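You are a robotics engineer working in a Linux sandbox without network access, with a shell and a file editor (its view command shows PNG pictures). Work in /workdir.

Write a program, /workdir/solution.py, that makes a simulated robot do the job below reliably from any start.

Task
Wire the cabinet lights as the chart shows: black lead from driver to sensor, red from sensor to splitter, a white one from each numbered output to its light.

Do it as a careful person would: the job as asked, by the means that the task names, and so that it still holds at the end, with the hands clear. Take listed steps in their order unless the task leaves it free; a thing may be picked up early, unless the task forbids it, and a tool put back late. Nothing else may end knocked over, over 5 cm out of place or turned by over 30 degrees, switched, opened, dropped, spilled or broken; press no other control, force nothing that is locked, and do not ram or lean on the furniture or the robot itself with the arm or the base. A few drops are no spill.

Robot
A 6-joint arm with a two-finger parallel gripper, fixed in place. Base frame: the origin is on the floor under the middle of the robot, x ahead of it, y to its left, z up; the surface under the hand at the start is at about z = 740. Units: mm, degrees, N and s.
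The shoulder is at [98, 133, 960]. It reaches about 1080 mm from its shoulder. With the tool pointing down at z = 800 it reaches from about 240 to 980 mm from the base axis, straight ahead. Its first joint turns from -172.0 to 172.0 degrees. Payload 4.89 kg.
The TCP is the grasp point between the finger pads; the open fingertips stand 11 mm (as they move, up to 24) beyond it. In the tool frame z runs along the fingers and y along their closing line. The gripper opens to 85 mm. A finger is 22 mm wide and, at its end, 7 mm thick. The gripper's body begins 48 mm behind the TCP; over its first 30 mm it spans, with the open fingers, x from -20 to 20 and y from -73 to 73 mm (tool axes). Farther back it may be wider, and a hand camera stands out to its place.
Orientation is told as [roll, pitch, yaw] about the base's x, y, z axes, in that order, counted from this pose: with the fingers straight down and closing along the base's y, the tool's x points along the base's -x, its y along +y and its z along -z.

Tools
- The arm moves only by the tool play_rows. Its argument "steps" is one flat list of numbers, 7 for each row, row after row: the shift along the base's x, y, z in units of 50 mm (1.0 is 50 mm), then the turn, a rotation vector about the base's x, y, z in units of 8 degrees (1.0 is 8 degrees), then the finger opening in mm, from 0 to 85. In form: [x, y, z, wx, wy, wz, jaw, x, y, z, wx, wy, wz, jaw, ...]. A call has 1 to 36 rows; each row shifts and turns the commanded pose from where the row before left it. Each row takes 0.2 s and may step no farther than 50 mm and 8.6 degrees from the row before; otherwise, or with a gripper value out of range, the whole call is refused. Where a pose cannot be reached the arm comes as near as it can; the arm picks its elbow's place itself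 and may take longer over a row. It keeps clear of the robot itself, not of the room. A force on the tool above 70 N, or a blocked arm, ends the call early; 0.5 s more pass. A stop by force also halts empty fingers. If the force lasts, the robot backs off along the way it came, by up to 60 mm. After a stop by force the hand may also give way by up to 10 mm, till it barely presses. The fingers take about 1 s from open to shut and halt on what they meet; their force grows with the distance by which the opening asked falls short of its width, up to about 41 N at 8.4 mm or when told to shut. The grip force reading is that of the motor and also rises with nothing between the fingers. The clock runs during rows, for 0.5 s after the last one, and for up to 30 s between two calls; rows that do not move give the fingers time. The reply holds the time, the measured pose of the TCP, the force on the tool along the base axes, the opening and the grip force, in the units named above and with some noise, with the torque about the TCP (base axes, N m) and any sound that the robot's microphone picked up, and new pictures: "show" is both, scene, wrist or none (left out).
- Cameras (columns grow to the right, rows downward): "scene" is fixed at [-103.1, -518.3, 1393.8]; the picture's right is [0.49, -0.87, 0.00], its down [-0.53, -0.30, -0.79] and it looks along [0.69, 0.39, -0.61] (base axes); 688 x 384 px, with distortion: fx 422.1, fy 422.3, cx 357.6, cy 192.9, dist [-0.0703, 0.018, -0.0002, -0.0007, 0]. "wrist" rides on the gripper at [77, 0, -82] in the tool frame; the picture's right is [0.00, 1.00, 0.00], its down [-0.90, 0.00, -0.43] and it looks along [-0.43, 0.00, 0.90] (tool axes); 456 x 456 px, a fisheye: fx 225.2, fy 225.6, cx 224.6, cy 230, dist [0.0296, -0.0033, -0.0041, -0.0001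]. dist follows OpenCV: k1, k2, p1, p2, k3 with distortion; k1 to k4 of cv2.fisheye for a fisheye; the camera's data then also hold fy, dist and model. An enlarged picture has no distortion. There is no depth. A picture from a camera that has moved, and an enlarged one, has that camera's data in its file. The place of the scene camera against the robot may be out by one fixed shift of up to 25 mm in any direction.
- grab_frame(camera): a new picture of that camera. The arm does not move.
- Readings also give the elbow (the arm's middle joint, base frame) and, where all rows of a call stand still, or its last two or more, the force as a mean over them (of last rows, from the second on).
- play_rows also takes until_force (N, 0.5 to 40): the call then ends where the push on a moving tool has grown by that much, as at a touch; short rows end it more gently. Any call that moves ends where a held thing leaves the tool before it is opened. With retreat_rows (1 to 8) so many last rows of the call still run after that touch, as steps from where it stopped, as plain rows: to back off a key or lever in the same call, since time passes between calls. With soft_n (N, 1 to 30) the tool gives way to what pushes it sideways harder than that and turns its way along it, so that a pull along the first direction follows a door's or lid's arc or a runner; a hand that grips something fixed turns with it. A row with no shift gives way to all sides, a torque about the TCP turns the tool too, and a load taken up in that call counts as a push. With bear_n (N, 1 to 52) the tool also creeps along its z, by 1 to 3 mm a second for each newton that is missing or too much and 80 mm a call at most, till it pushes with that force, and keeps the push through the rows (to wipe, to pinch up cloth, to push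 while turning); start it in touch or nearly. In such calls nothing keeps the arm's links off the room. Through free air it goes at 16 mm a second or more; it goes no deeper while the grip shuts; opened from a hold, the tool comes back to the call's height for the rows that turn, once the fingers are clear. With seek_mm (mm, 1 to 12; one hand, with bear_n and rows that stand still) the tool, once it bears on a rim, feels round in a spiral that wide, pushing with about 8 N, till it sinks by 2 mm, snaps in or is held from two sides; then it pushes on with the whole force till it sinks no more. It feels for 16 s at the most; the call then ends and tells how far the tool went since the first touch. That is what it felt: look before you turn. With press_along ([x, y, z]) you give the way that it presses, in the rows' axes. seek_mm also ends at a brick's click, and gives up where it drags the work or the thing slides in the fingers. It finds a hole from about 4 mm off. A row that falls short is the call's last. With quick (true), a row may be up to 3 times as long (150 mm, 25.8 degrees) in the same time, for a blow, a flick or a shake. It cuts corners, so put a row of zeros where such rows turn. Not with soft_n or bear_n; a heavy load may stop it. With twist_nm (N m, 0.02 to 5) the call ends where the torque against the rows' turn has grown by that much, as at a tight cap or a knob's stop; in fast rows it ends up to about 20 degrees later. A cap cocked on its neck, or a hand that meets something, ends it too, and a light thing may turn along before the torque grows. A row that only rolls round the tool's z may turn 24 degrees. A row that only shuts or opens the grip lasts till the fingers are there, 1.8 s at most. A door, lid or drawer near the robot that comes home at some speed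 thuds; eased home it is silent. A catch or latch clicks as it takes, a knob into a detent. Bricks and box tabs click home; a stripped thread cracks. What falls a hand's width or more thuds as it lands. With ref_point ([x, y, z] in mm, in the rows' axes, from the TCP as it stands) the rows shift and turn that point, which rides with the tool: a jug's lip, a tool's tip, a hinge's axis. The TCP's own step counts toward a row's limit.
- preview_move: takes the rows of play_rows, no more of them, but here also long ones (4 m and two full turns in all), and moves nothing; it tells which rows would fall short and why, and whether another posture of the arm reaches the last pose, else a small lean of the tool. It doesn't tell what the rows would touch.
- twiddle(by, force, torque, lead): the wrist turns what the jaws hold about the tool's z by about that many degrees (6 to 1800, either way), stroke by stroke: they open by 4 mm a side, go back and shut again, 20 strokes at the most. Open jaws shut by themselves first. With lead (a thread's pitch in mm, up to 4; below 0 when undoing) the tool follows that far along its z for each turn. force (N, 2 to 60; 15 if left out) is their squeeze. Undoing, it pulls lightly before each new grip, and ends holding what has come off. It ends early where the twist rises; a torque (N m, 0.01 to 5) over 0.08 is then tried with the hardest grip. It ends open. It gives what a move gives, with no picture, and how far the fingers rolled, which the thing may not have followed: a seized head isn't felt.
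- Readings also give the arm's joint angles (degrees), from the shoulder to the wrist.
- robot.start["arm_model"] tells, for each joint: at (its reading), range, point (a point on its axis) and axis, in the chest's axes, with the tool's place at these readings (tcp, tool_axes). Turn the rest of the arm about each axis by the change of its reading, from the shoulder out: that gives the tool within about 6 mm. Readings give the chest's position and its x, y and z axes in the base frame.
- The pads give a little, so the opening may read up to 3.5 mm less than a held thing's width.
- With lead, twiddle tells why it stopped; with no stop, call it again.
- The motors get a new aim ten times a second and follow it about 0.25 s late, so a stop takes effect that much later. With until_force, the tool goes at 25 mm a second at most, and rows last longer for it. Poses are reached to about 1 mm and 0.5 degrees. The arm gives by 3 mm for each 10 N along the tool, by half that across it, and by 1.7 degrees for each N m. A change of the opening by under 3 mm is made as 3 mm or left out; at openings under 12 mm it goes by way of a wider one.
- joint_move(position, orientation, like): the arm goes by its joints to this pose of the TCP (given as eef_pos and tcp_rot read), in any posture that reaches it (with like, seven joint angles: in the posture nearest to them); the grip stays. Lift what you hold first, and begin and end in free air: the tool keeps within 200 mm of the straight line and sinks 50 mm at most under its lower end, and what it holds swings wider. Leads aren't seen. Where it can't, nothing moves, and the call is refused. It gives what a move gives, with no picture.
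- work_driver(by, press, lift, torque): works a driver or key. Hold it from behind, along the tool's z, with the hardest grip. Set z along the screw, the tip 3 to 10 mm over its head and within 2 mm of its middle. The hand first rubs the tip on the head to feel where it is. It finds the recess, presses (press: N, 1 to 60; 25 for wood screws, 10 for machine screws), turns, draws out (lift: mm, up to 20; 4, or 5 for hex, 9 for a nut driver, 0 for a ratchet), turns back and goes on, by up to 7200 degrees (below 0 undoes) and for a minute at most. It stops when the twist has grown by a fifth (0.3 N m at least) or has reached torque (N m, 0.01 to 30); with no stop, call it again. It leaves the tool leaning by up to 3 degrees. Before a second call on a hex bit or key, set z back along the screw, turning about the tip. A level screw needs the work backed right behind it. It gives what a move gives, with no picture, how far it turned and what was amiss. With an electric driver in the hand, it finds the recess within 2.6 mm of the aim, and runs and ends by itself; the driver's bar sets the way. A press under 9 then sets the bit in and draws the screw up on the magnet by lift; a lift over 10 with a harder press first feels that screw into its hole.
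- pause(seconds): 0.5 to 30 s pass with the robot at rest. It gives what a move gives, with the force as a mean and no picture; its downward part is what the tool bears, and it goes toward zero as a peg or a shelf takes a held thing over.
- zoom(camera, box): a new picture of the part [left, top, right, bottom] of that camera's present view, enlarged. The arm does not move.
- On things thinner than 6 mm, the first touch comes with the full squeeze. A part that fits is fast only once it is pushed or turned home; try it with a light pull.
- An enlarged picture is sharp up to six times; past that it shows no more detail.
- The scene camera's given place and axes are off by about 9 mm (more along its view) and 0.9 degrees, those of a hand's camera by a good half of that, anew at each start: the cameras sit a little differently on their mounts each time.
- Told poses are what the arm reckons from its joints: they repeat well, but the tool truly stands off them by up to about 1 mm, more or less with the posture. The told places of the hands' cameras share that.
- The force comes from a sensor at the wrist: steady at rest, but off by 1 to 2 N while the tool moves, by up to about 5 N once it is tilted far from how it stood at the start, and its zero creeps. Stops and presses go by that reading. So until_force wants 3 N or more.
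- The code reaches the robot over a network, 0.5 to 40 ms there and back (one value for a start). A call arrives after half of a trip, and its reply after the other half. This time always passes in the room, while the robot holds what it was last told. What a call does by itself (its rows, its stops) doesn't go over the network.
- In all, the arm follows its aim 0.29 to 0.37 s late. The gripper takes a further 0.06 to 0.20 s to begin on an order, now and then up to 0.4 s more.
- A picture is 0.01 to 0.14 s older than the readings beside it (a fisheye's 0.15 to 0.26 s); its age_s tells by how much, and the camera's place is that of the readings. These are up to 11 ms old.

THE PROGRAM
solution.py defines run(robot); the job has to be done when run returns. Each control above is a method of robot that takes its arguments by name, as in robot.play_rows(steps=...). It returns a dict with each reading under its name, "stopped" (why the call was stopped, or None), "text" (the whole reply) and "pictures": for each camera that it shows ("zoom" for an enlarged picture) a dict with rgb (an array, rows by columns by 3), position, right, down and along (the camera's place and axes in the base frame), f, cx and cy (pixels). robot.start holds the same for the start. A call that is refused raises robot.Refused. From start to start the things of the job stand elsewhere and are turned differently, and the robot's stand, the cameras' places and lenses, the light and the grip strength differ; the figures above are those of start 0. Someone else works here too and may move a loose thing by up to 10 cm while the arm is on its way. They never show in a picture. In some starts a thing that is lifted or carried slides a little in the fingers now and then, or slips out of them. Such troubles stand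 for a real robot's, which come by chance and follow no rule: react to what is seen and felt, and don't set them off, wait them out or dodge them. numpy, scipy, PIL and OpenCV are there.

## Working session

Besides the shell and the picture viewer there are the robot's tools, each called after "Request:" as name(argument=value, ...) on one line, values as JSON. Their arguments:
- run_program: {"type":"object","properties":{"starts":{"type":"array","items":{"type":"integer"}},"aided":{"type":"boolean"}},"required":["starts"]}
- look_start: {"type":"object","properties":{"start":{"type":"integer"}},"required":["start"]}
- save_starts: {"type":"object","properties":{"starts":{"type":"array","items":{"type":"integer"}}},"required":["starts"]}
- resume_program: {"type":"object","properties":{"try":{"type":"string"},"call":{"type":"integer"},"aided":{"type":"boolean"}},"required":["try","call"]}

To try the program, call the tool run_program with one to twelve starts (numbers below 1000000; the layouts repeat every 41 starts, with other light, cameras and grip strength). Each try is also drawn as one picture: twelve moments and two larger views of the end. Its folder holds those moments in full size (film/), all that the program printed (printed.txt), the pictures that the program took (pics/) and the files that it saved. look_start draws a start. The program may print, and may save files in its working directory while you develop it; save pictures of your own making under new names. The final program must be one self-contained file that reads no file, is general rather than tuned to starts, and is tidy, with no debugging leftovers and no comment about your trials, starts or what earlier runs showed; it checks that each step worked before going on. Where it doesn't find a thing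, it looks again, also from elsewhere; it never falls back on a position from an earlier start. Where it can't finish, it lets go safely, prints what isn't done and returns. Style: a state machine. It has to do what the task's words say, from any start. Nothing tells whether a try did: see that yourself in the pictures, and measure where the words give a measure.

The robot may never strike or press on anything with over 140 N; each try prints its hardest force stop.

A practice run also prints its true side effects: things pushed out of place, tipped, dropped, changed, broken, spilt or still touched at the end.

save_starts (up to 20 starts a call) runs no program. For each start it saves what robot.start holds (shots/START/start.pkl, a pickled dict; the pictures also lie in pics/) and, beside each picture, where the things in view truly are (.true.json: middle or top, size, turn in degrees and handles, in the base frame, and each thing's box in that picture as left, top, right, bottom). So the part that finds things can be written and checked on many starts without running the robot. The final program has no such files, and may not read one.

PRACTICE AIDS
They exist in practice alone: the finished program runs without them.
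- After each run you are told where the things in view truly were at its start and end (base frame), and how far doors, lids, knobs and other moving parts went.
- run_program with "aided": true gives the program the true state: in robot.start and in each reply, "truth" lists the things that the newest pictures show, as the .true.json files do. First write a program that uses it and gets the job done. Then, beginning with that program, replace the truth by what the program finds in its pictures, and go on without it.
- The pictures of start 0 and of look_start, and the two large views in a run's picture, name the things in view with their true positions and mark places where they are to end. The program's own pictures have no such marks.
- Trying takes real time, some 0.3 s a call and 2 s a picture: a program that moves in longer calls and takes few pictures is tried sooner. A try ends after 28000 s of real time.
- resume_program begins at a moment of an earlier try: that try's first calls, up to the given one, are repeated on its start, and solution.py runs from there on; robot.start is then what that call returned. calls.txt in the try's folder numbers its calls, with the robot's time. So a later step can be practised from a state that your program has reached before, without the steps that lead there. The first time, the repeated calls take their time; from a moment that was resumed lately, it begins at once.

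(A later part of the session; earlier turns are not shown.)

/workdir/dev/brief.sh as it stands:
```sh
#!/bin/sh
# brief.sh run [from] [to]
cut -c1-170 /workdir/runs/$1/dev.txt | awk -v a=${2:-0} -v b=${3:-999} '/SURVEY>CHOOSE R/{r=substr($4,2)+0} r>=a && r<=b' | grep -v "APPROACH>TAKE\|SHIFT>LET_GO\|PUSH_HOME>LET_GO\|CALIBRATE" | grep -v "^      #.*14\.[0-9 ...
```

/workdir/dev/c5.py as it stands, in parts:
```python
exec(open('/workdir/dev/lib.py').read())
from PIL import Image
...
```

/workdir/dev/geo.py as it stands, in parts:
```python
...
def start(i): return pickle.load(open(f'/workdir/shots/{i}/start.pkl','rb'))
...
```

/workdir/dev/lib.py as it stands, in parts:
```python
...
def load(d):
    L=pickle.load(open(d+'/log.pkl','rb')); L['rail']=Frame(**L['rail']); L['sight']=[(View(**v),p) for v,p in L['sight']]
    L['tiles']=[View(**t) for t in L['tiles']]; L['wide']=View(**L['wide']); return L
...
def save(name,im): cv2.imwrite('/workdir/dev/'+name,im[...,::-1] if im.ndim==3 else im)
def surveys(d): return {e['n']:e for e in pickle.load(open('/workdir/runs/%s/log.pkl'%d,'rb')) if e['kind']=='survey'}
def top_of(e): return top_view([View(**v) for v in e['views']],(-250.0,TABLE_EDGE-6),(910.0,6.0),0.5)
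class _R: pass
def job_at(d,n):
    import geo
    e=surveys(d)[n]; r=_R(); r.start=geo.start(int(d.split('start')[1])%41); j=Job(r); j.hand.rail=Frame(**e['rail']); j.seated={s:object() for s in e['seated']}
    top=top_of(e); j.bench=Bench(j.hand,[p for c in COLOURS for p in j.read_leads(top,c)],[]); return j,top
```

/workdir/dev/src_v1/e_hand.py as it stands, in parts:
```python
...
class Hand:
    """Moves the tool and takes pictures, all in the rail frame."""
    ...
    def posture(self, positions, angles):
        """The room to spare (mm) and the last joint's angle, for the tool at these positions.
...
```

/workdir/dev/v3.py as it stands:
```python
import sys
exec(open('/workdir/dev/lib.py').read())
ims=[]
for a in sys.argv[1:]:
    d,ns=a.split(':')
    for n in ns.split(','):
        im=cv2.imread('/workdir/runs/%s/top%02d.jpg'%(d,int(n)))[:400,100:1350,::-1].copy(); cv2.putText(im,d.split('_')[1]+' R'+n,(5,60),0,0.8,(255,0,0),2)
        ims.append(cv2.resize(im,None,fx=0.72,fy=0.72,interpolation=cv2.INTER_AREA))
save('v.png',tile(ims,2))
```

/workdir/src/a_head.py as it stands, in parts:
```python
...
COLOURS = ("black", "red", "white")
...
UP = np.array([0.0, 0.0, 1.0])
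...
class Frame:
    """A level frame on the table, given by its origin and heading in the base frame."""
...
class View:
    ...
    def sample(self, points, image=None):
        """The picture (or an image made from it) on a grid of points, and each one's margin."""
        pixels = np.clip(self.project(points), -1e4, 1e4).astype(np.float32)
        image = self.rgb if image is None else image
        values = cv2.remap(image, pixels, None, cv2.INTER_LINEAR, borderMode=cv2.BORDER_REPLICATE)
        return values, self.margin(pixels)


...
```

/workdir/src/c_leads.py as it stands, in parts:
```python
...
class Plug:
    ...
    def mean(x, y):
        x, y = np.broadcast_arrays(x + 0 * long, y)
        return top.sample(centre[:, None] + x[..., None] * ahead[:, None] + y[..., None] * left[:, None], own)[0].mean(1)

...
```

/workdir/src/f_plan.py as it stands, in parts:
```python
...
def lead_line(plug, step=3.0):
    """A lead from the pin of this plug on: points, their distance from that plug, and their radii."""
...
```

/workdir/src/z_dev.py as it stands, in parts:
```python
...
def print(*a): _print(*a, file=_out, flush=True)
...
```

```bash
cd /workdir; dev/brief.sh 018_start14
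```

```text
#22 27s R1 b0.82/121 r0.95/128 w0.87/124 w0.63/111 w0.82/121 w0.82/121 ; driver out | plug b [ 9. -35.] h176 c1.0 j26 g1.5 a-2 (0, -10, 0) way [0, -80, 60] exp [[0, -50], [207, -44]] ; TAKE>CARRY w14.4 z29.9 ; #37 [ 0. -13.8 60.4] [ 2.4 -9.8 1.2] 14.4 snap 
#46 66s R2 b0.87/174 r0.95/177 w0.62/161 w0.88/174 w0.82/171 w0.81/170 ; sensor in | plug b [204. -63.] h9 c0.9 j26 g5.5 a-2 way [194, -64, 58] [80, -65, 58] ; TAKE>CARRY w14.0 z28.9 ; #62 [ 79.7 -13.7 58.8] [ 3.1 -13. 1.9] 14.0 snap 
#71 107s R3 b*/0 r0.95/178 w0.85/84 w0.74/82 w0.82/162 w0.81/162 ; sensor out | plug r [369. -55.] h175 c0.6 j20 g2.0 a-2 way [120, -80, 60] exp [[120, -50], [371, -59]] ; TAKE>CARRY w14.0 z26.3 ; #86 [120. -13.1 56.5] [ 1.8 -10.7 1.4] 14.0 snap 
#95 156s R4 b*/0 r0.95/177 w0.85/65 w0.76/67 w0.82/164 w0.81/163 ; splitter in | plug r [330. -97.] h14 c0.4 j26 g2.0 a-2 way [320, -95, 58] [200, -65, 58] ; TAKE>CARRY w14.0 z25.7 ; #112 [199.9 -12.8 56.1] [ 2. -18.7 1.2] 14.0 snap 
#121 198s R5 b*/0 r*/0 w0.86/70 w0.78/67 w0.82/163 w0.81/162 ; light 3 | plug w [426. -27.] h-1 c2.6 j26 g1.0 a-2 (0, 18, 0) way [580, -200, 200] exp [[620, -50], [249, -18]] ; TAKE>CARRY w15.1 z30.6 ; #136 [619.3 -15.6 61.9] [ 3.6 -14.5 3.2] 14.8 snap 
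#145 253s R6 b*/0 r*/0 w0.75/129 w0.82/159 w0.82/160 w0.75/20 ; SHIFT | plug w [ 73. -143.] h-74 c0.3 j26 g2.0 a0 way -100 -84 0 exp [[400, -17], [-29, -219]] ; TAKE>SHIFT w14.0 z25.9
#161 293s R7 b*/0 r*/0 w0.84/172 w0.82/171 w0.82/171 w0.96/137 ; light 4 | plug w [408. -15.] h6 c3.2 j20 g0.5 a-8 (0, 25, -12) way [665, -80, 200] exp [[705, -50], [288, -37]] ; #166 [394.9 -28.2 35.1] [-0.1 -2.2 5.2] 0.0 1: the held thing left the tool ; TAKE>LET_GO w0.0 z35.1
#174 319s R8 b*/0 r*/0 w0.78/169 w0.83/171 w0.81/171 w0.96/178 ; SHIFT | cable w [ 15. -117.] h27 c1.0 j14 g0.0 a0 way -65 -113 0 exp [[294, -29], [-29, -225]] ; #178 [ 14.8 -116.4 24.1] [ 0.2 -0.5 1.2] 14.4 13: touch was asked ; TAKE>SHIFT w2.9 z24.1
#190 352s R9 b*/0 r*/0 w0.82/138 w0.00/79 w0.82/138 w0.96/79 ; light 4 | plug w [290. -33.] h18 c1.3 j26 g1.0 a-2 (0, 18, 0) way [625, -80, 200] exp [[705, -50], [264, -55]] ; TAKE>CARRY w15.1 z30.2 ; #198 [645.2 -75.6 171.5] [-8.2 -0.1 -1.8] 14.4 5: touch was asked ; CARRY>LET_GO ; #199 [649.5 -78.5 116.1] [-3.9 0.2 -0.4] 14.4 row 16 (row 16: the arm would meet the robot's body; short by 4.0 mm and 1.0 degrees)
#207 397s R10 b*/0 r*/0 w0.61/17 w0.82/149 w0.82/73 w0.96/73 ; light 1 | plug w [ 647. -183.] h-1 c0.8 j26 g2.0 a-2 (0, 0, -12) way [490, -80, 200] exp [[450, -50], [335, -190]] ; TAKE>CARRY w14.0 z26.7 ; #222 [450.2 -17.4 56.6] [-0. -9.6 -0.7] 14.0 snap 
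#231 448s R11 b*/0 r*/0 w0.67/17 w0.81/87 w0.96/87 w0.90/28 ; light 4 | plug w [ 625. -100.] h-25 c0.4 j26 g2.0 a-2 way [625, -80, 200] exp [[705, -50], [264, -85]] ; TAKE>CARRY w14.0 z26.0 ; #239 [648. -72.4 161.8] [-6.3 -0.7 -2.4] 14.0 8: touch was asked ; CARRY>LET_GO
#248 496s R12 b*/0 r*/0 w0.65/60 w0.81/99 w0.65/99 w0.91/111 ; light 4 | plug w [644. -81.] h12 c0.6 j20 g2.0 a-2 way [625, -80, 200] exp [[705, -50], [250, -81]] ; TAKE>CARRY w14.0 z25.6 ; #256 [648.3 -74.2 154. ] [-9.5 0.2 -2.4] 14.0 6: touch was asked ; CARRY>LET_GO
#265 543s R13 b*/0 r*/0 w0.62/91 w0.82/120 w0.67/120 w0.91/165 ; SHIFT | cable w [234. -85.] h4 c1.2 j14 g0.0 a0 way 90 -156 0 exp [[540, -89], [242, -120]] ; #269 [233.4 -84.6 24.4] [ 0.4 -0.8 0.5] 13.7 13: touch was asked ; TAKE>SHIFT w2.9 z24.4 ; #272 [ 240.5 -108.4 37.3] [-7.8 3. -0.3] 2.9 3: touch was asked
#281 577s R14 b*/0 r*/0 w0.62/2 w0.82/131 w0.71/131 w0.92/71 ; CHOOSE>SURVEY
#286 585s R15 b*/0 r*/0 w0.54/71 w0.75/59 w0.00/59 w0.94/71 ; SHIFT | cable w [395. -90.] h4 c1.0 j14 g0.0 a0 way 90 -156 0 exp [[542, -96], [249, -99]] ; #290 [395.3 -91.7 24.3] [ 0.9 -1.1 0.7] 13.7 13: touch was asked ; TAKE>SHIFT w2.0 z24.3 ; #293 [ 413.6 -136.7 36. ] [-8.8 1.8 -0.2] 2.0 5: touch was asked
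#302 618s R16 b*/0 r*/0 w0.00/33 w0.76/55 w0.56/55 w0.94/33 ; light 2 | plug w [ 735. -134.] h1 c1.1 j26 g2.0 a-2 (0, 0, -22) way [455, -120, 130] exp [[535, -50], [291, -151]] ; TAKE>CARRY w14.0 z26.8 ; #318 [534.8 -20. 56.7] [ 3.3 -14.7 -0.6] 14.0 snap 
#327 671s R17 b*/0 r*/0 w0.59/39 w0.65/86 w0.95/39 w0.92/56 ; light 4 | plug w [623. -92.] h22 c2.8 j20 g0.5 a-2 (0, 25, -12) way [625, -200, 130] exp [[705, -50], [251, -117]] ; #328 [ 588.1 -133.9 124.1] [-0.2 0.2 -1.2] 20.0 row 10 (row 10: the arm would meet the robot's body; short by 5.0 mm and 1.0 degrees) ; APPROACH>SURVEY [622.9 -92. ] h22
#333 682s R18 b*/0 r*/0 w0.59/49 w0.65/92 w0.94/49 w0.91/84 ; SHIFT | plug w [623. -92.] h22 c2.4 j26 g1.5 a12 (0, -10, 25) way 122 44 0 exp [[745, -48], [211, -107]] ; #334 [656.3 -55.2 109.8] [ 0.5 -0.3 -0.8] 25.9 row 10 (row 10: the arm would meet the robot's body; short by 16.0 mm and 3.0 degrees) ; APPROACH>SURVEY [623. -92.] h22
#339 693s R19 b*/0 r*/0 w0.59/57 w0.65/98 w0.95/57 w0.92/102 ; SHIFT | cable w [ 263. -121.] h-1 c1.0 j14 g0.0 a0 way 138 -116 0 exp [[574, -102], [255, -133]] ; #343 [ 262.8 -120.1 24.3] [ 0.9 -0.3 0.8] 13.7 13: touch was asked ; TAKE>SHIFT w1.6 z24.4
#355 732s R20 b*/0 r*/0 w0.56/52 w0.66/52 w0.94/77 w0.91/163 ; light 4 | plug w [645. -83.] h-140 c2.2 j26 g5.5 a-5 way [625, -80, 60] exp [[705, -50], [287, -193]] ; APPROACH>SURVEY [644.8 -83.4] h-140
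#362 747s R21 b*/0 r*/0 w0.55/12 w0.65/12 w0.94/58 w0.91/167 ; SHIFT | plug w [ 284. -168.] h98 c0.5 j26 g2.0 a0 way 33 -12 0 exp [[639, -85], [312, -180]] ; TAKE>SHIFT w14.0 z26.0
#378 776s R22 b*/0 r*/0 w0.55/6 w0.66/27 w0.95/28 w0.91/150 ; light 4 | plug w [644. -84.] h29 c3.6 j20 g5.5 a-2 way [625, -80, 60] exp [[705, -50], [300, -178]] ; TAKE>CARRY w14.0 z29.0 ; #401 [701.4 -79.9 42.7] [ 0.6 -0.5 -0.7] 14.0 row 6 (row 6: the arm would meet the robot's body; short by 4.0 mm and 2.0 degrees) ; #403 [701.4 -79.9 42.7] [ 0.5 -0.7 -0.4] 20.9 row 1 (row 1: the arm would meet the robot's body; short by 10.0 mm and 0.0 degrees) ; #404 [701.4 -79.9 42.7] [ 0.5 -0.8 -0.4] 20.9 row 1 (row 1: the arm would meet the robot's body; short by 18.0 mm and 0.0 degrees) ; #406 [701.6 -54.7 90.8] [ 0.8 -1.1 -1. ] 20.9 row 4 (row 4: the arm would meet the robot's body; short by 20.0 mm and 0.0 degrees)
#413 838s R23 b*/0 r*/0 w0.52/55 w0.75/55 w0.94/55 w0.91/174 ; light 4 | plug w [753. -86.] h42 c1.3 j26 g1.0 a-2 (0, -18, 0) way [625, -80, 200] exp [[705, -50], [359, -191]] ; TAKE>CARRY w14.0 z29.2 ; #428 [698.4 -12.6 58.2] [ 2. -9.2 -2.7] 14.0 snap 
#437 888s R24 b*/0 r*/0 w0.96/149 w0.75/142 w0.94/147 w0.91/175 ; output 4 | plug w [ 244. -161.] h168 c0.9 j26 g5.5 a-2 way [254, -159, 58] [361, -115, 58] ; TAKE>CARRY w14.0 z30.3 ; #453 [361. -13.4 59.9] [ 1.7 -10.2 -0.9] 14.0 snap 
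#462 930s R25 b*/0 r*/0 w*/0 w0.74/119 w0.93/119 w0.91/174 ; SHIFT | cable w [307. -99.] h146 c1.0 j14 g0.0 a0 way 45 -78 0 exp [[272, -82], [620, -22]] ; #466 [307.7 -99.2 24. ] [ 0.3 -0.1 0.3] 14.4 13: touch was asked ; TAKE>SHIFT w2.9 z24.1
#478 961s R26 b*/0 r*/0 w*/0 w0.96/141 w0.94/141 w0.91/161 ; output 3 | plug w [253. -89.] h120 c0.4 j26 g2.0 a-2 way [253, -115, 58] [325, -115, 58] ; TAKE>CARRY w14.0 z25.8 ; #494 [325. -13.9 56.1] [ -1.3 -11.2 2.1] 14.0 snap 
#503 1001s R27 b*/0 r*/0 w*/0 w*/0 w0.93/160 w0.91/166 ; output 2 | plug w [ 189. -157.] h154 c0.4 j26 g2.0 a-2 way [189, -157, 58] [289, -134, 58] ; TAKE>CARRY w14.0 z25.8 ; #519 [289. -15.3 56.1] [ 3.7 -16.6 3. ] 14.0 snap 
#528 1043s R28 b*/0 r*/0 w*/0 w*/0 w*/0 w0.91/160 ; output 1 | plug w [ 114. -167.] h154 c0.4 j26 g2.0 a-2 way [114, -167, 58] [253, -138, 58] ; TAKE>CARRY w14.0 z25.5 ; #544 [253.1 -14.1 55.5] [ 4.1 -10.8 1.9] 14.0 snap 
#553 1087s R29 b*/0 r*/0 w*/0 w*/0 w*/0 w*/0 ; CHOOSE>FINISH ;END seated 12 rounds 29
```

```bash
cd /workdir; python dev/v3.py 018_start14:5,6,7,8,9,10,12,14,20,22,23,29; sed -n '/ R22 /,/ R23 /p' runs/018_start14/dev.txt | cut -c1-150
```

```text
#378 776s SURVEY>CHOOSE R22 b*/0 r*/0 w0.55/6 w0.66/27 w0.95/28 w0.91/150
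#378 776s CHOOSE>APPROACH light 4 | plug w [644. -84.] h29 c3.6 j20 g5.5 a-2  way [625, -80, 60] exp [[705, -50], [300, -178]]
#380 784s APPROACH>TAKE [643.6 -82.2] h28
#383 791s TAKE>CARRY w14.0 z29.0
      #388 [697.2 -38.8  59.9] [ 0.7 -1.5 -0.1] 14.0   
      #389 [698.3 -30.5  58. ] [ 1.1 -2.  -0.5] 14.0   
      #390 [698.3 -30.4  58.1] [ 1.  -1.9 -0.4] 14.0   
      #391 [697.6 -20.1  59.5] [ 0.8 -6.1  1.1] 14.0   
      #392 [697.6 -19.6  59.9] [  0.9 -23.5   6.2] 14.0   
      #393 [697.6 -19.2  60. ] [ -0.3 -32.4   8.6] 14.0   
      #394 [697.5 -16.2  60.4] [ -0.4 -34.4  10.2] 14.0   
      #395 [697.4 -13.8  60.7] [ -0.9 -34.2  11.2] 14.0   
      #396 [697.5 -10.6  60.7] [ -0.6 -33.3  11.4] 14.0   
      #397 [697.3  -9.7  60.7] [ -0.6 -40.2  12.6] 14.0   
      #398 [697.2  -9.6  60.7] [ -1.7 -51.3  14.7] 14.0   
      #399 [697.2  -9.5  60.7] [  0.4 -60.9  16.3] 14.0   
      #400 [697.6 -80.   58.9] [ 0.6 -0.8 -0.6] 14.0   
#400 819s PUSH_HOME>LET_GO 
      #401 [701.4 -79.9  42.7] [ 0.6 -0.5 -0.7] 14.0   row 6 (row 6: the arm would meet the robot's body; short by 4.0 mm and 2.0 degrees)
      #403 [701.4 -79.9  42.7] [ 0.5 -0.7 -0.4] 20.9   row 1 (row 1: the arm would meet the robot's body; short by 10.0 mm and 0.0 degrees)
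      #404 [701.4 -79.9  42.7] [ 0.5 -0.8 -0.4] 20.9   row 1 (row 1: the arm would meet the robot's body; short by 18.0 mm and 0.0 degrees)
      #406 [701.6 -54.7  90.8] [ 0.8 -1.1 -1. ] 20.9   row 4 (row 4: the arm would meet the robot's body; short by 20.0 mm and 0.0 degrees)
#413 838s SURVEY>CHOOSE R23 b*/0 r*/0 w0.52/55 w0.75/55 w0.94/55 w0.91/174
```

View /workdir/dev/v.png

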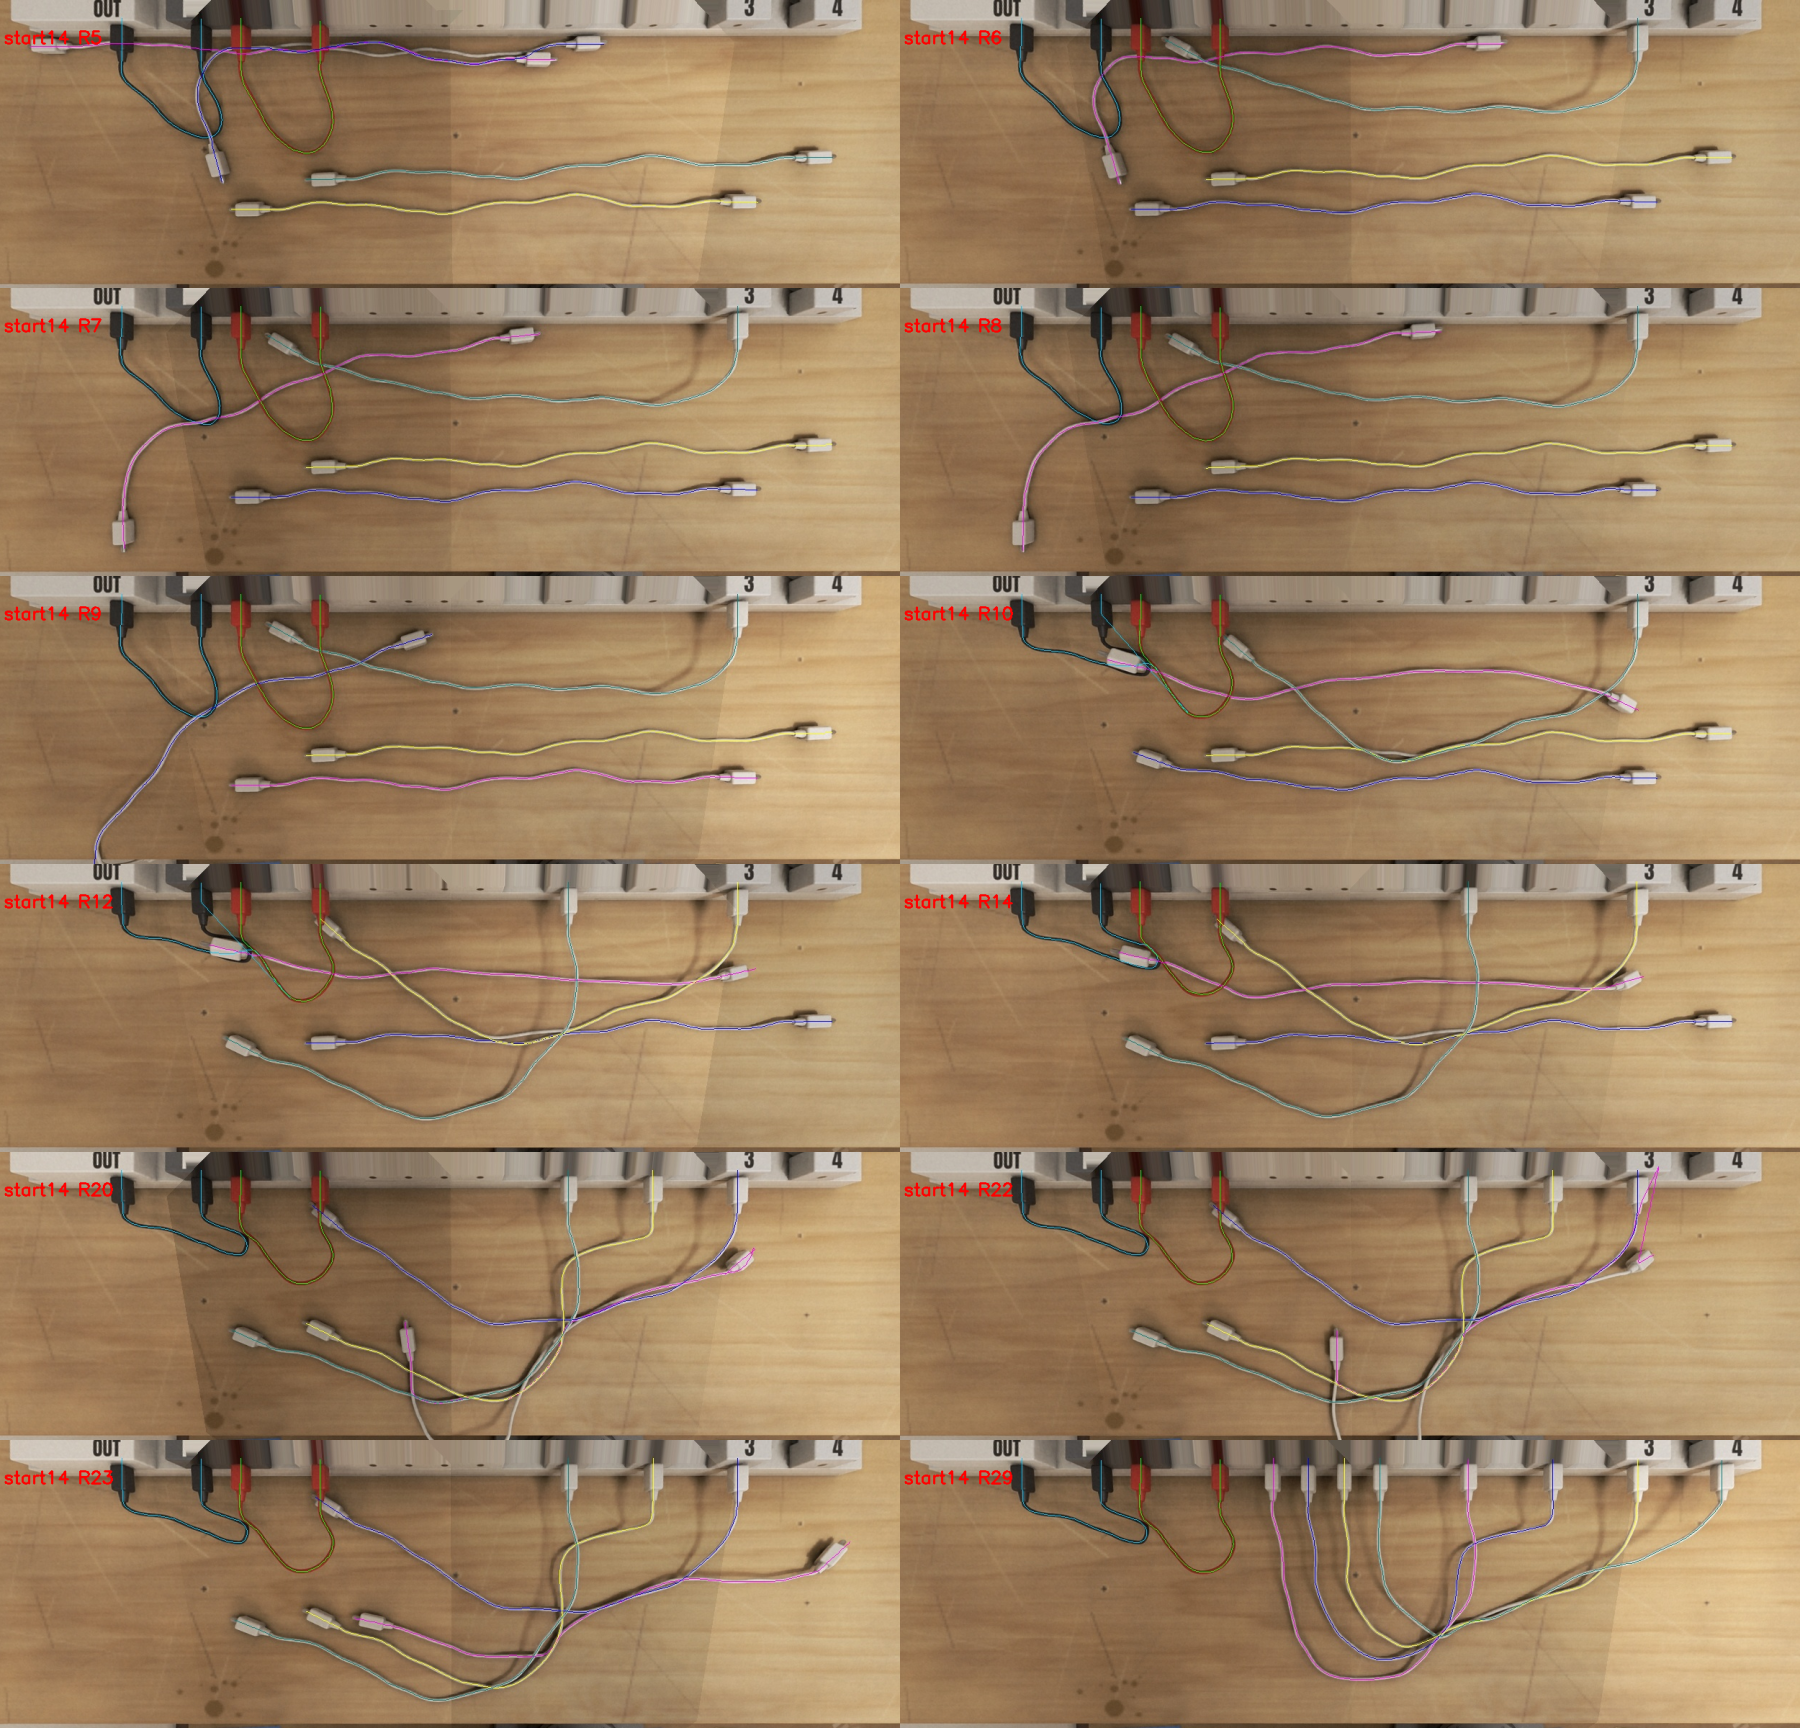

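```bash
cd /workdir/dev; ls ../runs | awk -F_start '{print $2}' | sort -n | uniq | tr '\n' ' '; cat > x1.py <<'E'
exec(open('/workdir/dev/lib.py').read())
import os
seen={}
for d in sorted(os.listdir('/workdir/runs')):
    if d[:3]>='016' and os.path.exists('/workdir/runs/'+d+'/log.pkl'):
        s=int(d.split('start')[1])%41
        try:
            if 1 in surveys(d): seen[s]=d
        except Exception as e: print(d,e)
print(sorted(seen))
for s,d in sorted(seen.items()):
    j,top=job_at(d,1); b=j.bench; out=[]
    for c in b.firsts[:2]:
        pc=b.lines[c][0]
        for k,w in enumerate(b.firsts):
            if w is c: continue
            pw=lead_line(w,1.0)[0]; dist=cKDTree(lead_line(c,1.0)[0][:,:2]).query(pw[:,:2])[0]
            idx=np.flatnonzero(dist<1.5)
            for g in np.split(idx,np.flatnonzero(np.diff(idx)>5)+1) if len(idx) else []:
                m=top.sample((pw[g]+2*UP)[None])[0][0].mean(0)
                out.append('%s/%s%d@%d,%d:%s(%.1f %.1f)'%(c.colour[0],w.colour[0],k,*pw[g].mean(0)[:2],'OVER' if m[COLOURS.index(w.colour)]>m[COLOURS.index(c.colour)] else 'under',m[COLOURS.index(w.colour)],m[COLOURS.index(c.colour)]))
    print(s,' '.join(out))
E
python x1.py
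```

```text
0 1 2 3 4 5 6 7 8 9 10 11 12 13 14 15 16 17 20 22 24 29 31 36 37 40 [1, 2, 3, 4, 5, 6, 7, 8, 9, 10, 11, 12, 13, 14, 15, 16, 17, 20, 29, 31, 37, 40]
1 
2 
3 r/w5@474,-101:under(0.0 0.8)
4 r/w5@432,-105:under(0.0 1.0)
5 
6 b/w5@189,-63:OVER(1.0 0.0) b/w5@242,-65:under(0.0 1.0) r/w4@354,-14:under(0.0 1.0)
7 b/w2@164,-33:under(0.0 1.0)
8 b/w4@232,-47:under(0.1 0.9)
9 
10 r/w2@449,-30:under(0.0 1.0) r/w2@603,-14:under(0.0 1.0)
11 r/w5@529,-43:OVER(1.0 0.0)
12 
13 
14 b/w3@148,-40:OVER(1.0 0.0)
15 
16 r/w4@469,-34:OVER(1.0 0.0)
17 
20 r/w4@486,-82:under(0.0 0.8)
29 
31 b/w3@79,-91:under(0.0 1.0)
37 
40 b/w4@247,-26:OVER(1.0 0.0)
```

```bash
cd /workdir; grep -n -i "press" dev/src_v1/f_plan.py dev/src_v1/g_job.py | head -20; grep -h -A4 "| press" runs/01[0-6]*/dev.txt | cut -c1-150 | head -60; python dev/v3.py 018_start29:1,2 017_start1:1 017_start9:1
```

```text
dev/src_v1/f_plan.py:5:    """A way to hold a lead: "firm" or "loose" by a plug, by the "cable", or "pressed" from above."""
dev/src_v1/f_plan.py:118:            pressing = [Hold("pressed", plug, plug.position + [0, -out, 0], FACING, 2.5 + 0.1 * out, 0.0, 14.0,
dev/src_v1/f_plan.py:120:            holds.append((0.0, self.best_of(pressing, self.things_around(plug, 0.0))))
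dev/src_v1/f_plan.py:162:                    + 5.0 * (snared and run < 20.0) + (hold.kind == "pressed") * 0.04 * abs(shifts).sum(axis=1))
dev/src_v1/g_job.py:175:                    if hold.kind != "pressed":
dev/src_v1/g_job.py:188:        feels = hold.kind in ("cable", "pressed")
dev/src_v1/g_job.py:190:        if (position - hand.position) @ down > (8.0 if hold.kind == "pressed" else 3.0):
dev/src_v1/g_job.py:192:        if hold.kind != "pressed":
dev/src_v1/g_job.py:207:        if hold.kind == "pressed":
#102 168s CHOOSE>APPROACH driver out | pressed black [  37. -107.] h90 c2.5 jaw0 gap14.0 al0 (0, 0, 0) by [-5. 30.]
#104 175s APPROACH>TAKE [  36.6 -106.5] h90
      #106 [  36.5 -106.8   37.9] [-0.1  0.1  0.8] 0.0  stopped in row 8: touch was asked; the commanded pose now lies on the row's line, as far a 
#106 179s TAKE>SHIFT w0.0 z37.9
#108 182s SHIFT>LET_GO 
--
#247 409s CHOOSE>APPROACH sensor in | pressed black [ -57. -198.] h90 c2.5 jaw0 gap14.0 al0 (0, 0, 0) by [-28.  10.]
#249 417s APPROACH>TAKE [ -56.7 -198.4] h90
      #251 [ -57.  -198.8   38.1] [-0.7 -0.5  0.7] 0.0  stopped in row 8: touch was asked; the commanded pose now lies on the row's line, as far a 
#251 421s TAKE>SHIFT w0.0 z38.1
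      #253 [ -79.3 -190.9   37.9] [-0.2 -0.9  1.8] 0.0  stopped in row 7: the force on the tool passed its limit at 70 N (the readings are from af 
--
#215 334s CHOOSE>APPROACH light 2 | pressed white [499. -11.] h90 c2.5 jaw0 gap14.0 al0 (0, 0, -15) by [ 10. -54.]
#217 340s APPROACH>TAKE [498.9 -11.2] h90
      #219 [499.6 -19.3  37.8] [-0.  -0.2 -0.2] 0.0  stopped in row 8: touch was asked; the commanded pose now lies on the row's line, as far a 
#219 345s TAKE>SHIFT w0.0 z37.8
#221 348s SHIFT>LET_GO 
--
#229 354s CHOOSE>APPROACH light 2 | pressed white [499. -13.] h90 c2.5 jaw0 gap14.0 al0 (0, 0, -15) by [ 10. -54.]
#231 361s APPROACH>TAKE [498.7 -13.1] h90
      #233 [498.  -21.   38.1] [ 0.2  0.4 -0.5] 0.0  stopped in row 7: touch was asked; the commanded pose now lies on the row's line, as far a 
#233 365s TAKE>SHIFT w0.0 z38.1
#235 369s SHIFT>LET_GO 
--
#663 1060s CHOOSE>APPROACH output 2 | pressed white [402. -34.] h90 c2.5 jaw0 gap14.0 al0 (0, 0, 0) by [ 15. -26.]
#665 1068s APPROACH>SURVEY [402.2 -34.1] h90
#670 1070s SURVEY>CHOOSE R42 b*/0 r*/0 w*/0 w*/0 w0.78/127 w0.48/127
#670 1070s CHOOSE>APPROACH output 2 | loose white [402. -34.] h175 c1.6 jaw20 gap1.0 al-6 (0, -18, 0) by [150. -55.]
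#672 1078s APPROACH>SURVEY [402.2 -33.8] h175
--
#677 1082s CHOOSE>APPROACH output 2 | pressed white [402. -34.] h90 c2.5 jaw0 gap14.0 al0 (0, 0, 0) by [ 15. -26.]
#679 1089s APPROACH>SURVEY [402.4 -34.1] h90
#684 1091s SURVEY>CHOOSE R44 b*/0 r*/0 w*/0 w*/0 w0.77/125 w0.48/125
#684 1091s CHOOSE>APPROACH output 2 | loose white [402. -34.] h175 c1.7 jaw20 gap1.0 al-6 (0, -18, 0) by [150. -55.]
#686 1099s APPROACH>SURVEY [401.9 -34.1] h175
--
#691 1103s CHOOSE>APPROACH output 2 | pressed white [402. -34.] h90 c2.5 jaw0 gap14.0 al0 (0, 0, 0) by [ 15. -26.]
#693 1110s APPROACH>SURVEY [402.2 -34.1] h90
#698 1112s SURVEY>CHOOSE R46 b*/0 r*/0 w*/0 w*/0 w0.78/127 w0.49/127
#698 1112s CHOOSE>SURVEY 
#703 1119s SURVEY>CHOOSE R47 b*/0 r*/0 w*/0 w*/0 w0.69/17 w0.46/17
--
#724 1155s CHOOSE>APPROACH output 2 | pressed white [399. -96.] h90 c2.5 jaw0 gap14.0 al0 (0, 0, 0) by [-15.  26.]
#726 1162s APPROACH>TAKE [398.9 -95.7] h90
      #728 [398.3 -96.   43.5] [ 0.7 -0.3 -0.6] 0.0  stopped in row 7: touch was asked; the commanded pose now lies on the row's line, as far a 
#728 1166s TAKE>SHIFT w0.0 z43.5
#730 1168s SHIFT>LET_GO 
--
#738 1174s CHOOSE>APPROACH output 2 | pressed white [393. -87.] h90 c2.5 jaw0 gap14.0 al0 (0, 0, 0) by [-5. 30.]
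#740 1180s APPROACH>TAKE [393.  -87.4] h90
      #742 [393.1 -87.1  43.4] [ 0.9 -0.4  0.7] 0.0  stopped in row 7: touch was asked; the commanded pose now lies on the row's line, as far a 
#742 1184s TAKE>SHIFT w0.0 z43.4
#744 1187s SHIFT>LET_GO 
--
#854 1352s CHOOSE>APPROACH output 2 | pressed white [305. -65.] h90 c2.5 jaw0 gap14.0 al0 (0, 0, 0) by [-28. -10.]
#856 1358s APPROACH>TAKE [304.9 -64.8] h90
      #858 [304.5 -65.1  42.8] [ 0.5 -0.1  1.9] 0.0  stopped in row 7: touch was asked; the commanded pose now lies on the row's line, as far a 
#858 1362s TAKE>SHIFT w0.0 z42.8
#860 1365s SHIFT>LET_GO 
--
```

View /workdir/dev/v.png

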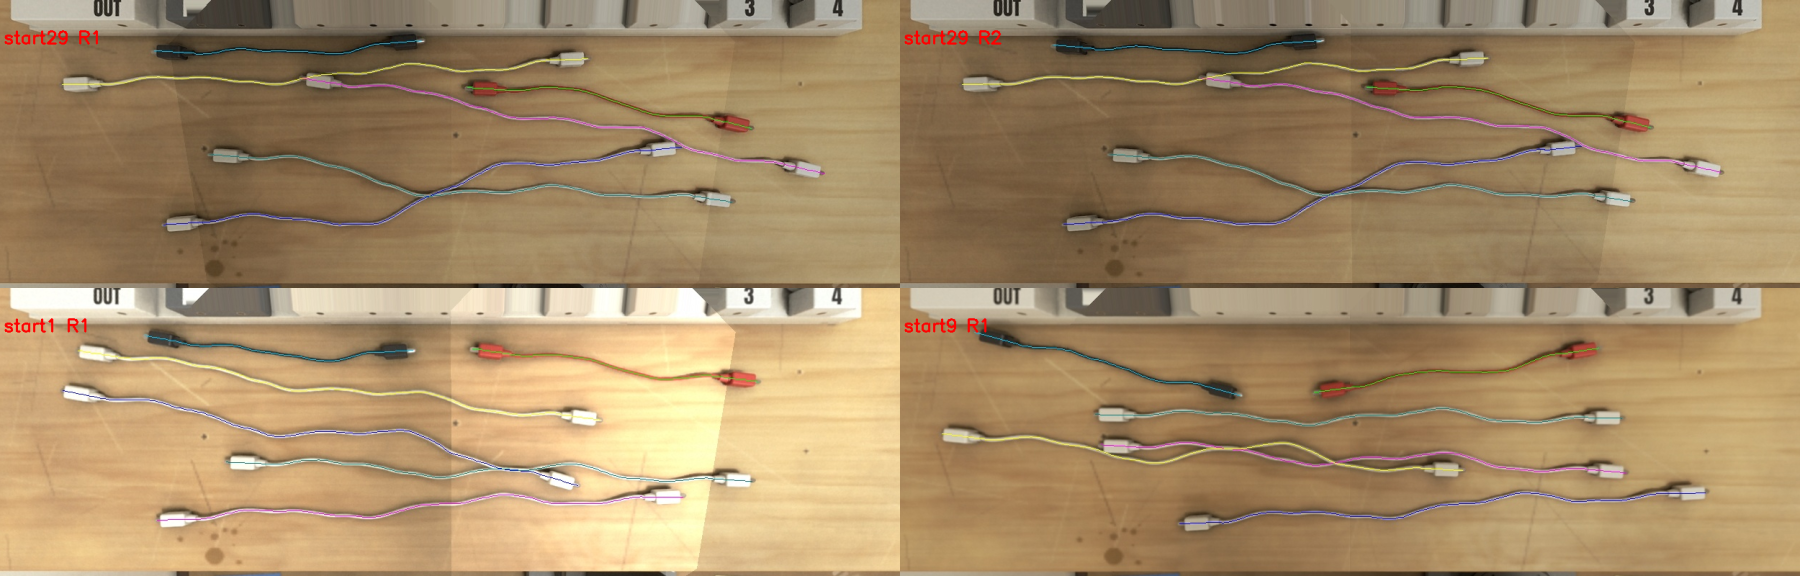

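```bash
cd /workdir/dev; head -3 ../runs/018_start14/dev.txt | cut -c1-220; cat > x2.py <<'E'
exec(open('/workdir/dev/lib.py').read())
import geo
r=_R(); r.start=geo.start(14); h=Hand(r); h.rail=Frame(**surveys('018_start14')[1]['rail'])
for p,a in [((701.4,-79.9,42.7),(90,0,0)),((701.4,-79.9,42.7),(90,5,0)),((701.4,-79.9,42.7),(90,10,0)),((698,-80,58.9),(90,10,0)),((588.1,-133.9,124.1),(22,25,-12)),((656.3,-55.2,109.8),(22,-10,25)),((649.5,-78.5,116.1),(30,12,0)),((649.5,-78.5,116.1),(18,9,0)),((701.6,-54.7,90.8),(90,7,0))]:
    print(p,a,np.round(h.posture(np.array(p,float),np.array(a,float)),1))
E
python x2.py; cat mast.py | head -40
```

```text
#17 24s CALIBRATE>SURVEY (Frame(x=np.float64(675.0258489802528), y=np.float64(-623.8078214397744), heading=np.float64(-179.97529284841528), z=740.0), array([ 1.54, -2.23, 10.59,  0.05,  0.33,  0.02]))
#22 27s SURVEY>CHOOSE R1 b0.82/121 r0.95/128 w0.87/124 w0.63/111 w0.82/121 w0.82/121
#22 27s CHOOSE>APPROACH driver out | plug b [  9. -35.] h176 c1.0 j26 g1.5 a-2 (0, -10, 0) way [0, -80, 60] exp [[0, -50], [207, -44]]
(701.4, -79.9, 42.7) (90, 0, 0) [-28.4 -23.1]
(701.4, -79.9, 42.7) (90, 5, 0) [-42.2 -25.2]
(701.4, -79.9, 42.7) (90, 10, 0) [-55.3 -27.2]
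(698, -80, 58.9) (90, 10, 0) [-55.4 -26.9]
(588.1, -133.9, 124.1) (22, 25, -12) [13.  52.8]
(656.3, -55.2, 109.8) (22, -10, 25) [-11.8  45.4]
(649.5, -78.5, 116.1) (30, 12, 0) [-26.7  37.8]
(649.5, -78.5, 116.1) (18, 9, 0) [-16.1  51.6]
(701.6, -54.7, 90.8) (90, 7, 0) [-43.2 -24.9]
exec(open('lib.py').read())
def arm(tcp):
    w=np.array(tcp,float)+[0,0,242]-[60,0,960]
    sw=np.degrees(np.arctan2(w[1],w[0])-np.arcsin(134/np.hypot(*w[:2]))); side=unit(sw+90); link=np.cross([0,0,-1.],side)
    span=w-134*side-100*link; d=np.linalg.norm(span)
    lift=np.arctan2(span[2],span@unit(sw))+np.arccos(np.clip((425**2+d*d-392**2)/(2*425*d),-1,1))
    return sw,425*np.cos(lift),span@unit(sw),90-np.degrees(lift)
print(arm([15,-505.9,831.3]))
B=[[15,-505.9,831.3]]+[np.array([60,0,766])+r*unit(a) for r,a in [(410,-90),(450,-92.2),(600,-101.3),(750,-119),(290,-80),(310,-70)]]
A=[arm(b) for b in B]
def dist(m,a,off=7):
    x,y=m[:2]@unit(a[0])[:2],m[:2]@unit(a[0]+90)[:2]
    return np.hypot(max(a[1]-x,0),y-off)
f=least_squares(lambda m:[dist(m,a)-m[2] for a in A[:5]],[-160,-140,110]); print(f.x,f.fun)
for a in A: print(np.round(a,1),round(dist(f.x,a),1))
print(dist(f.x,arm([26.4,-499.3,1071.6])))
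```

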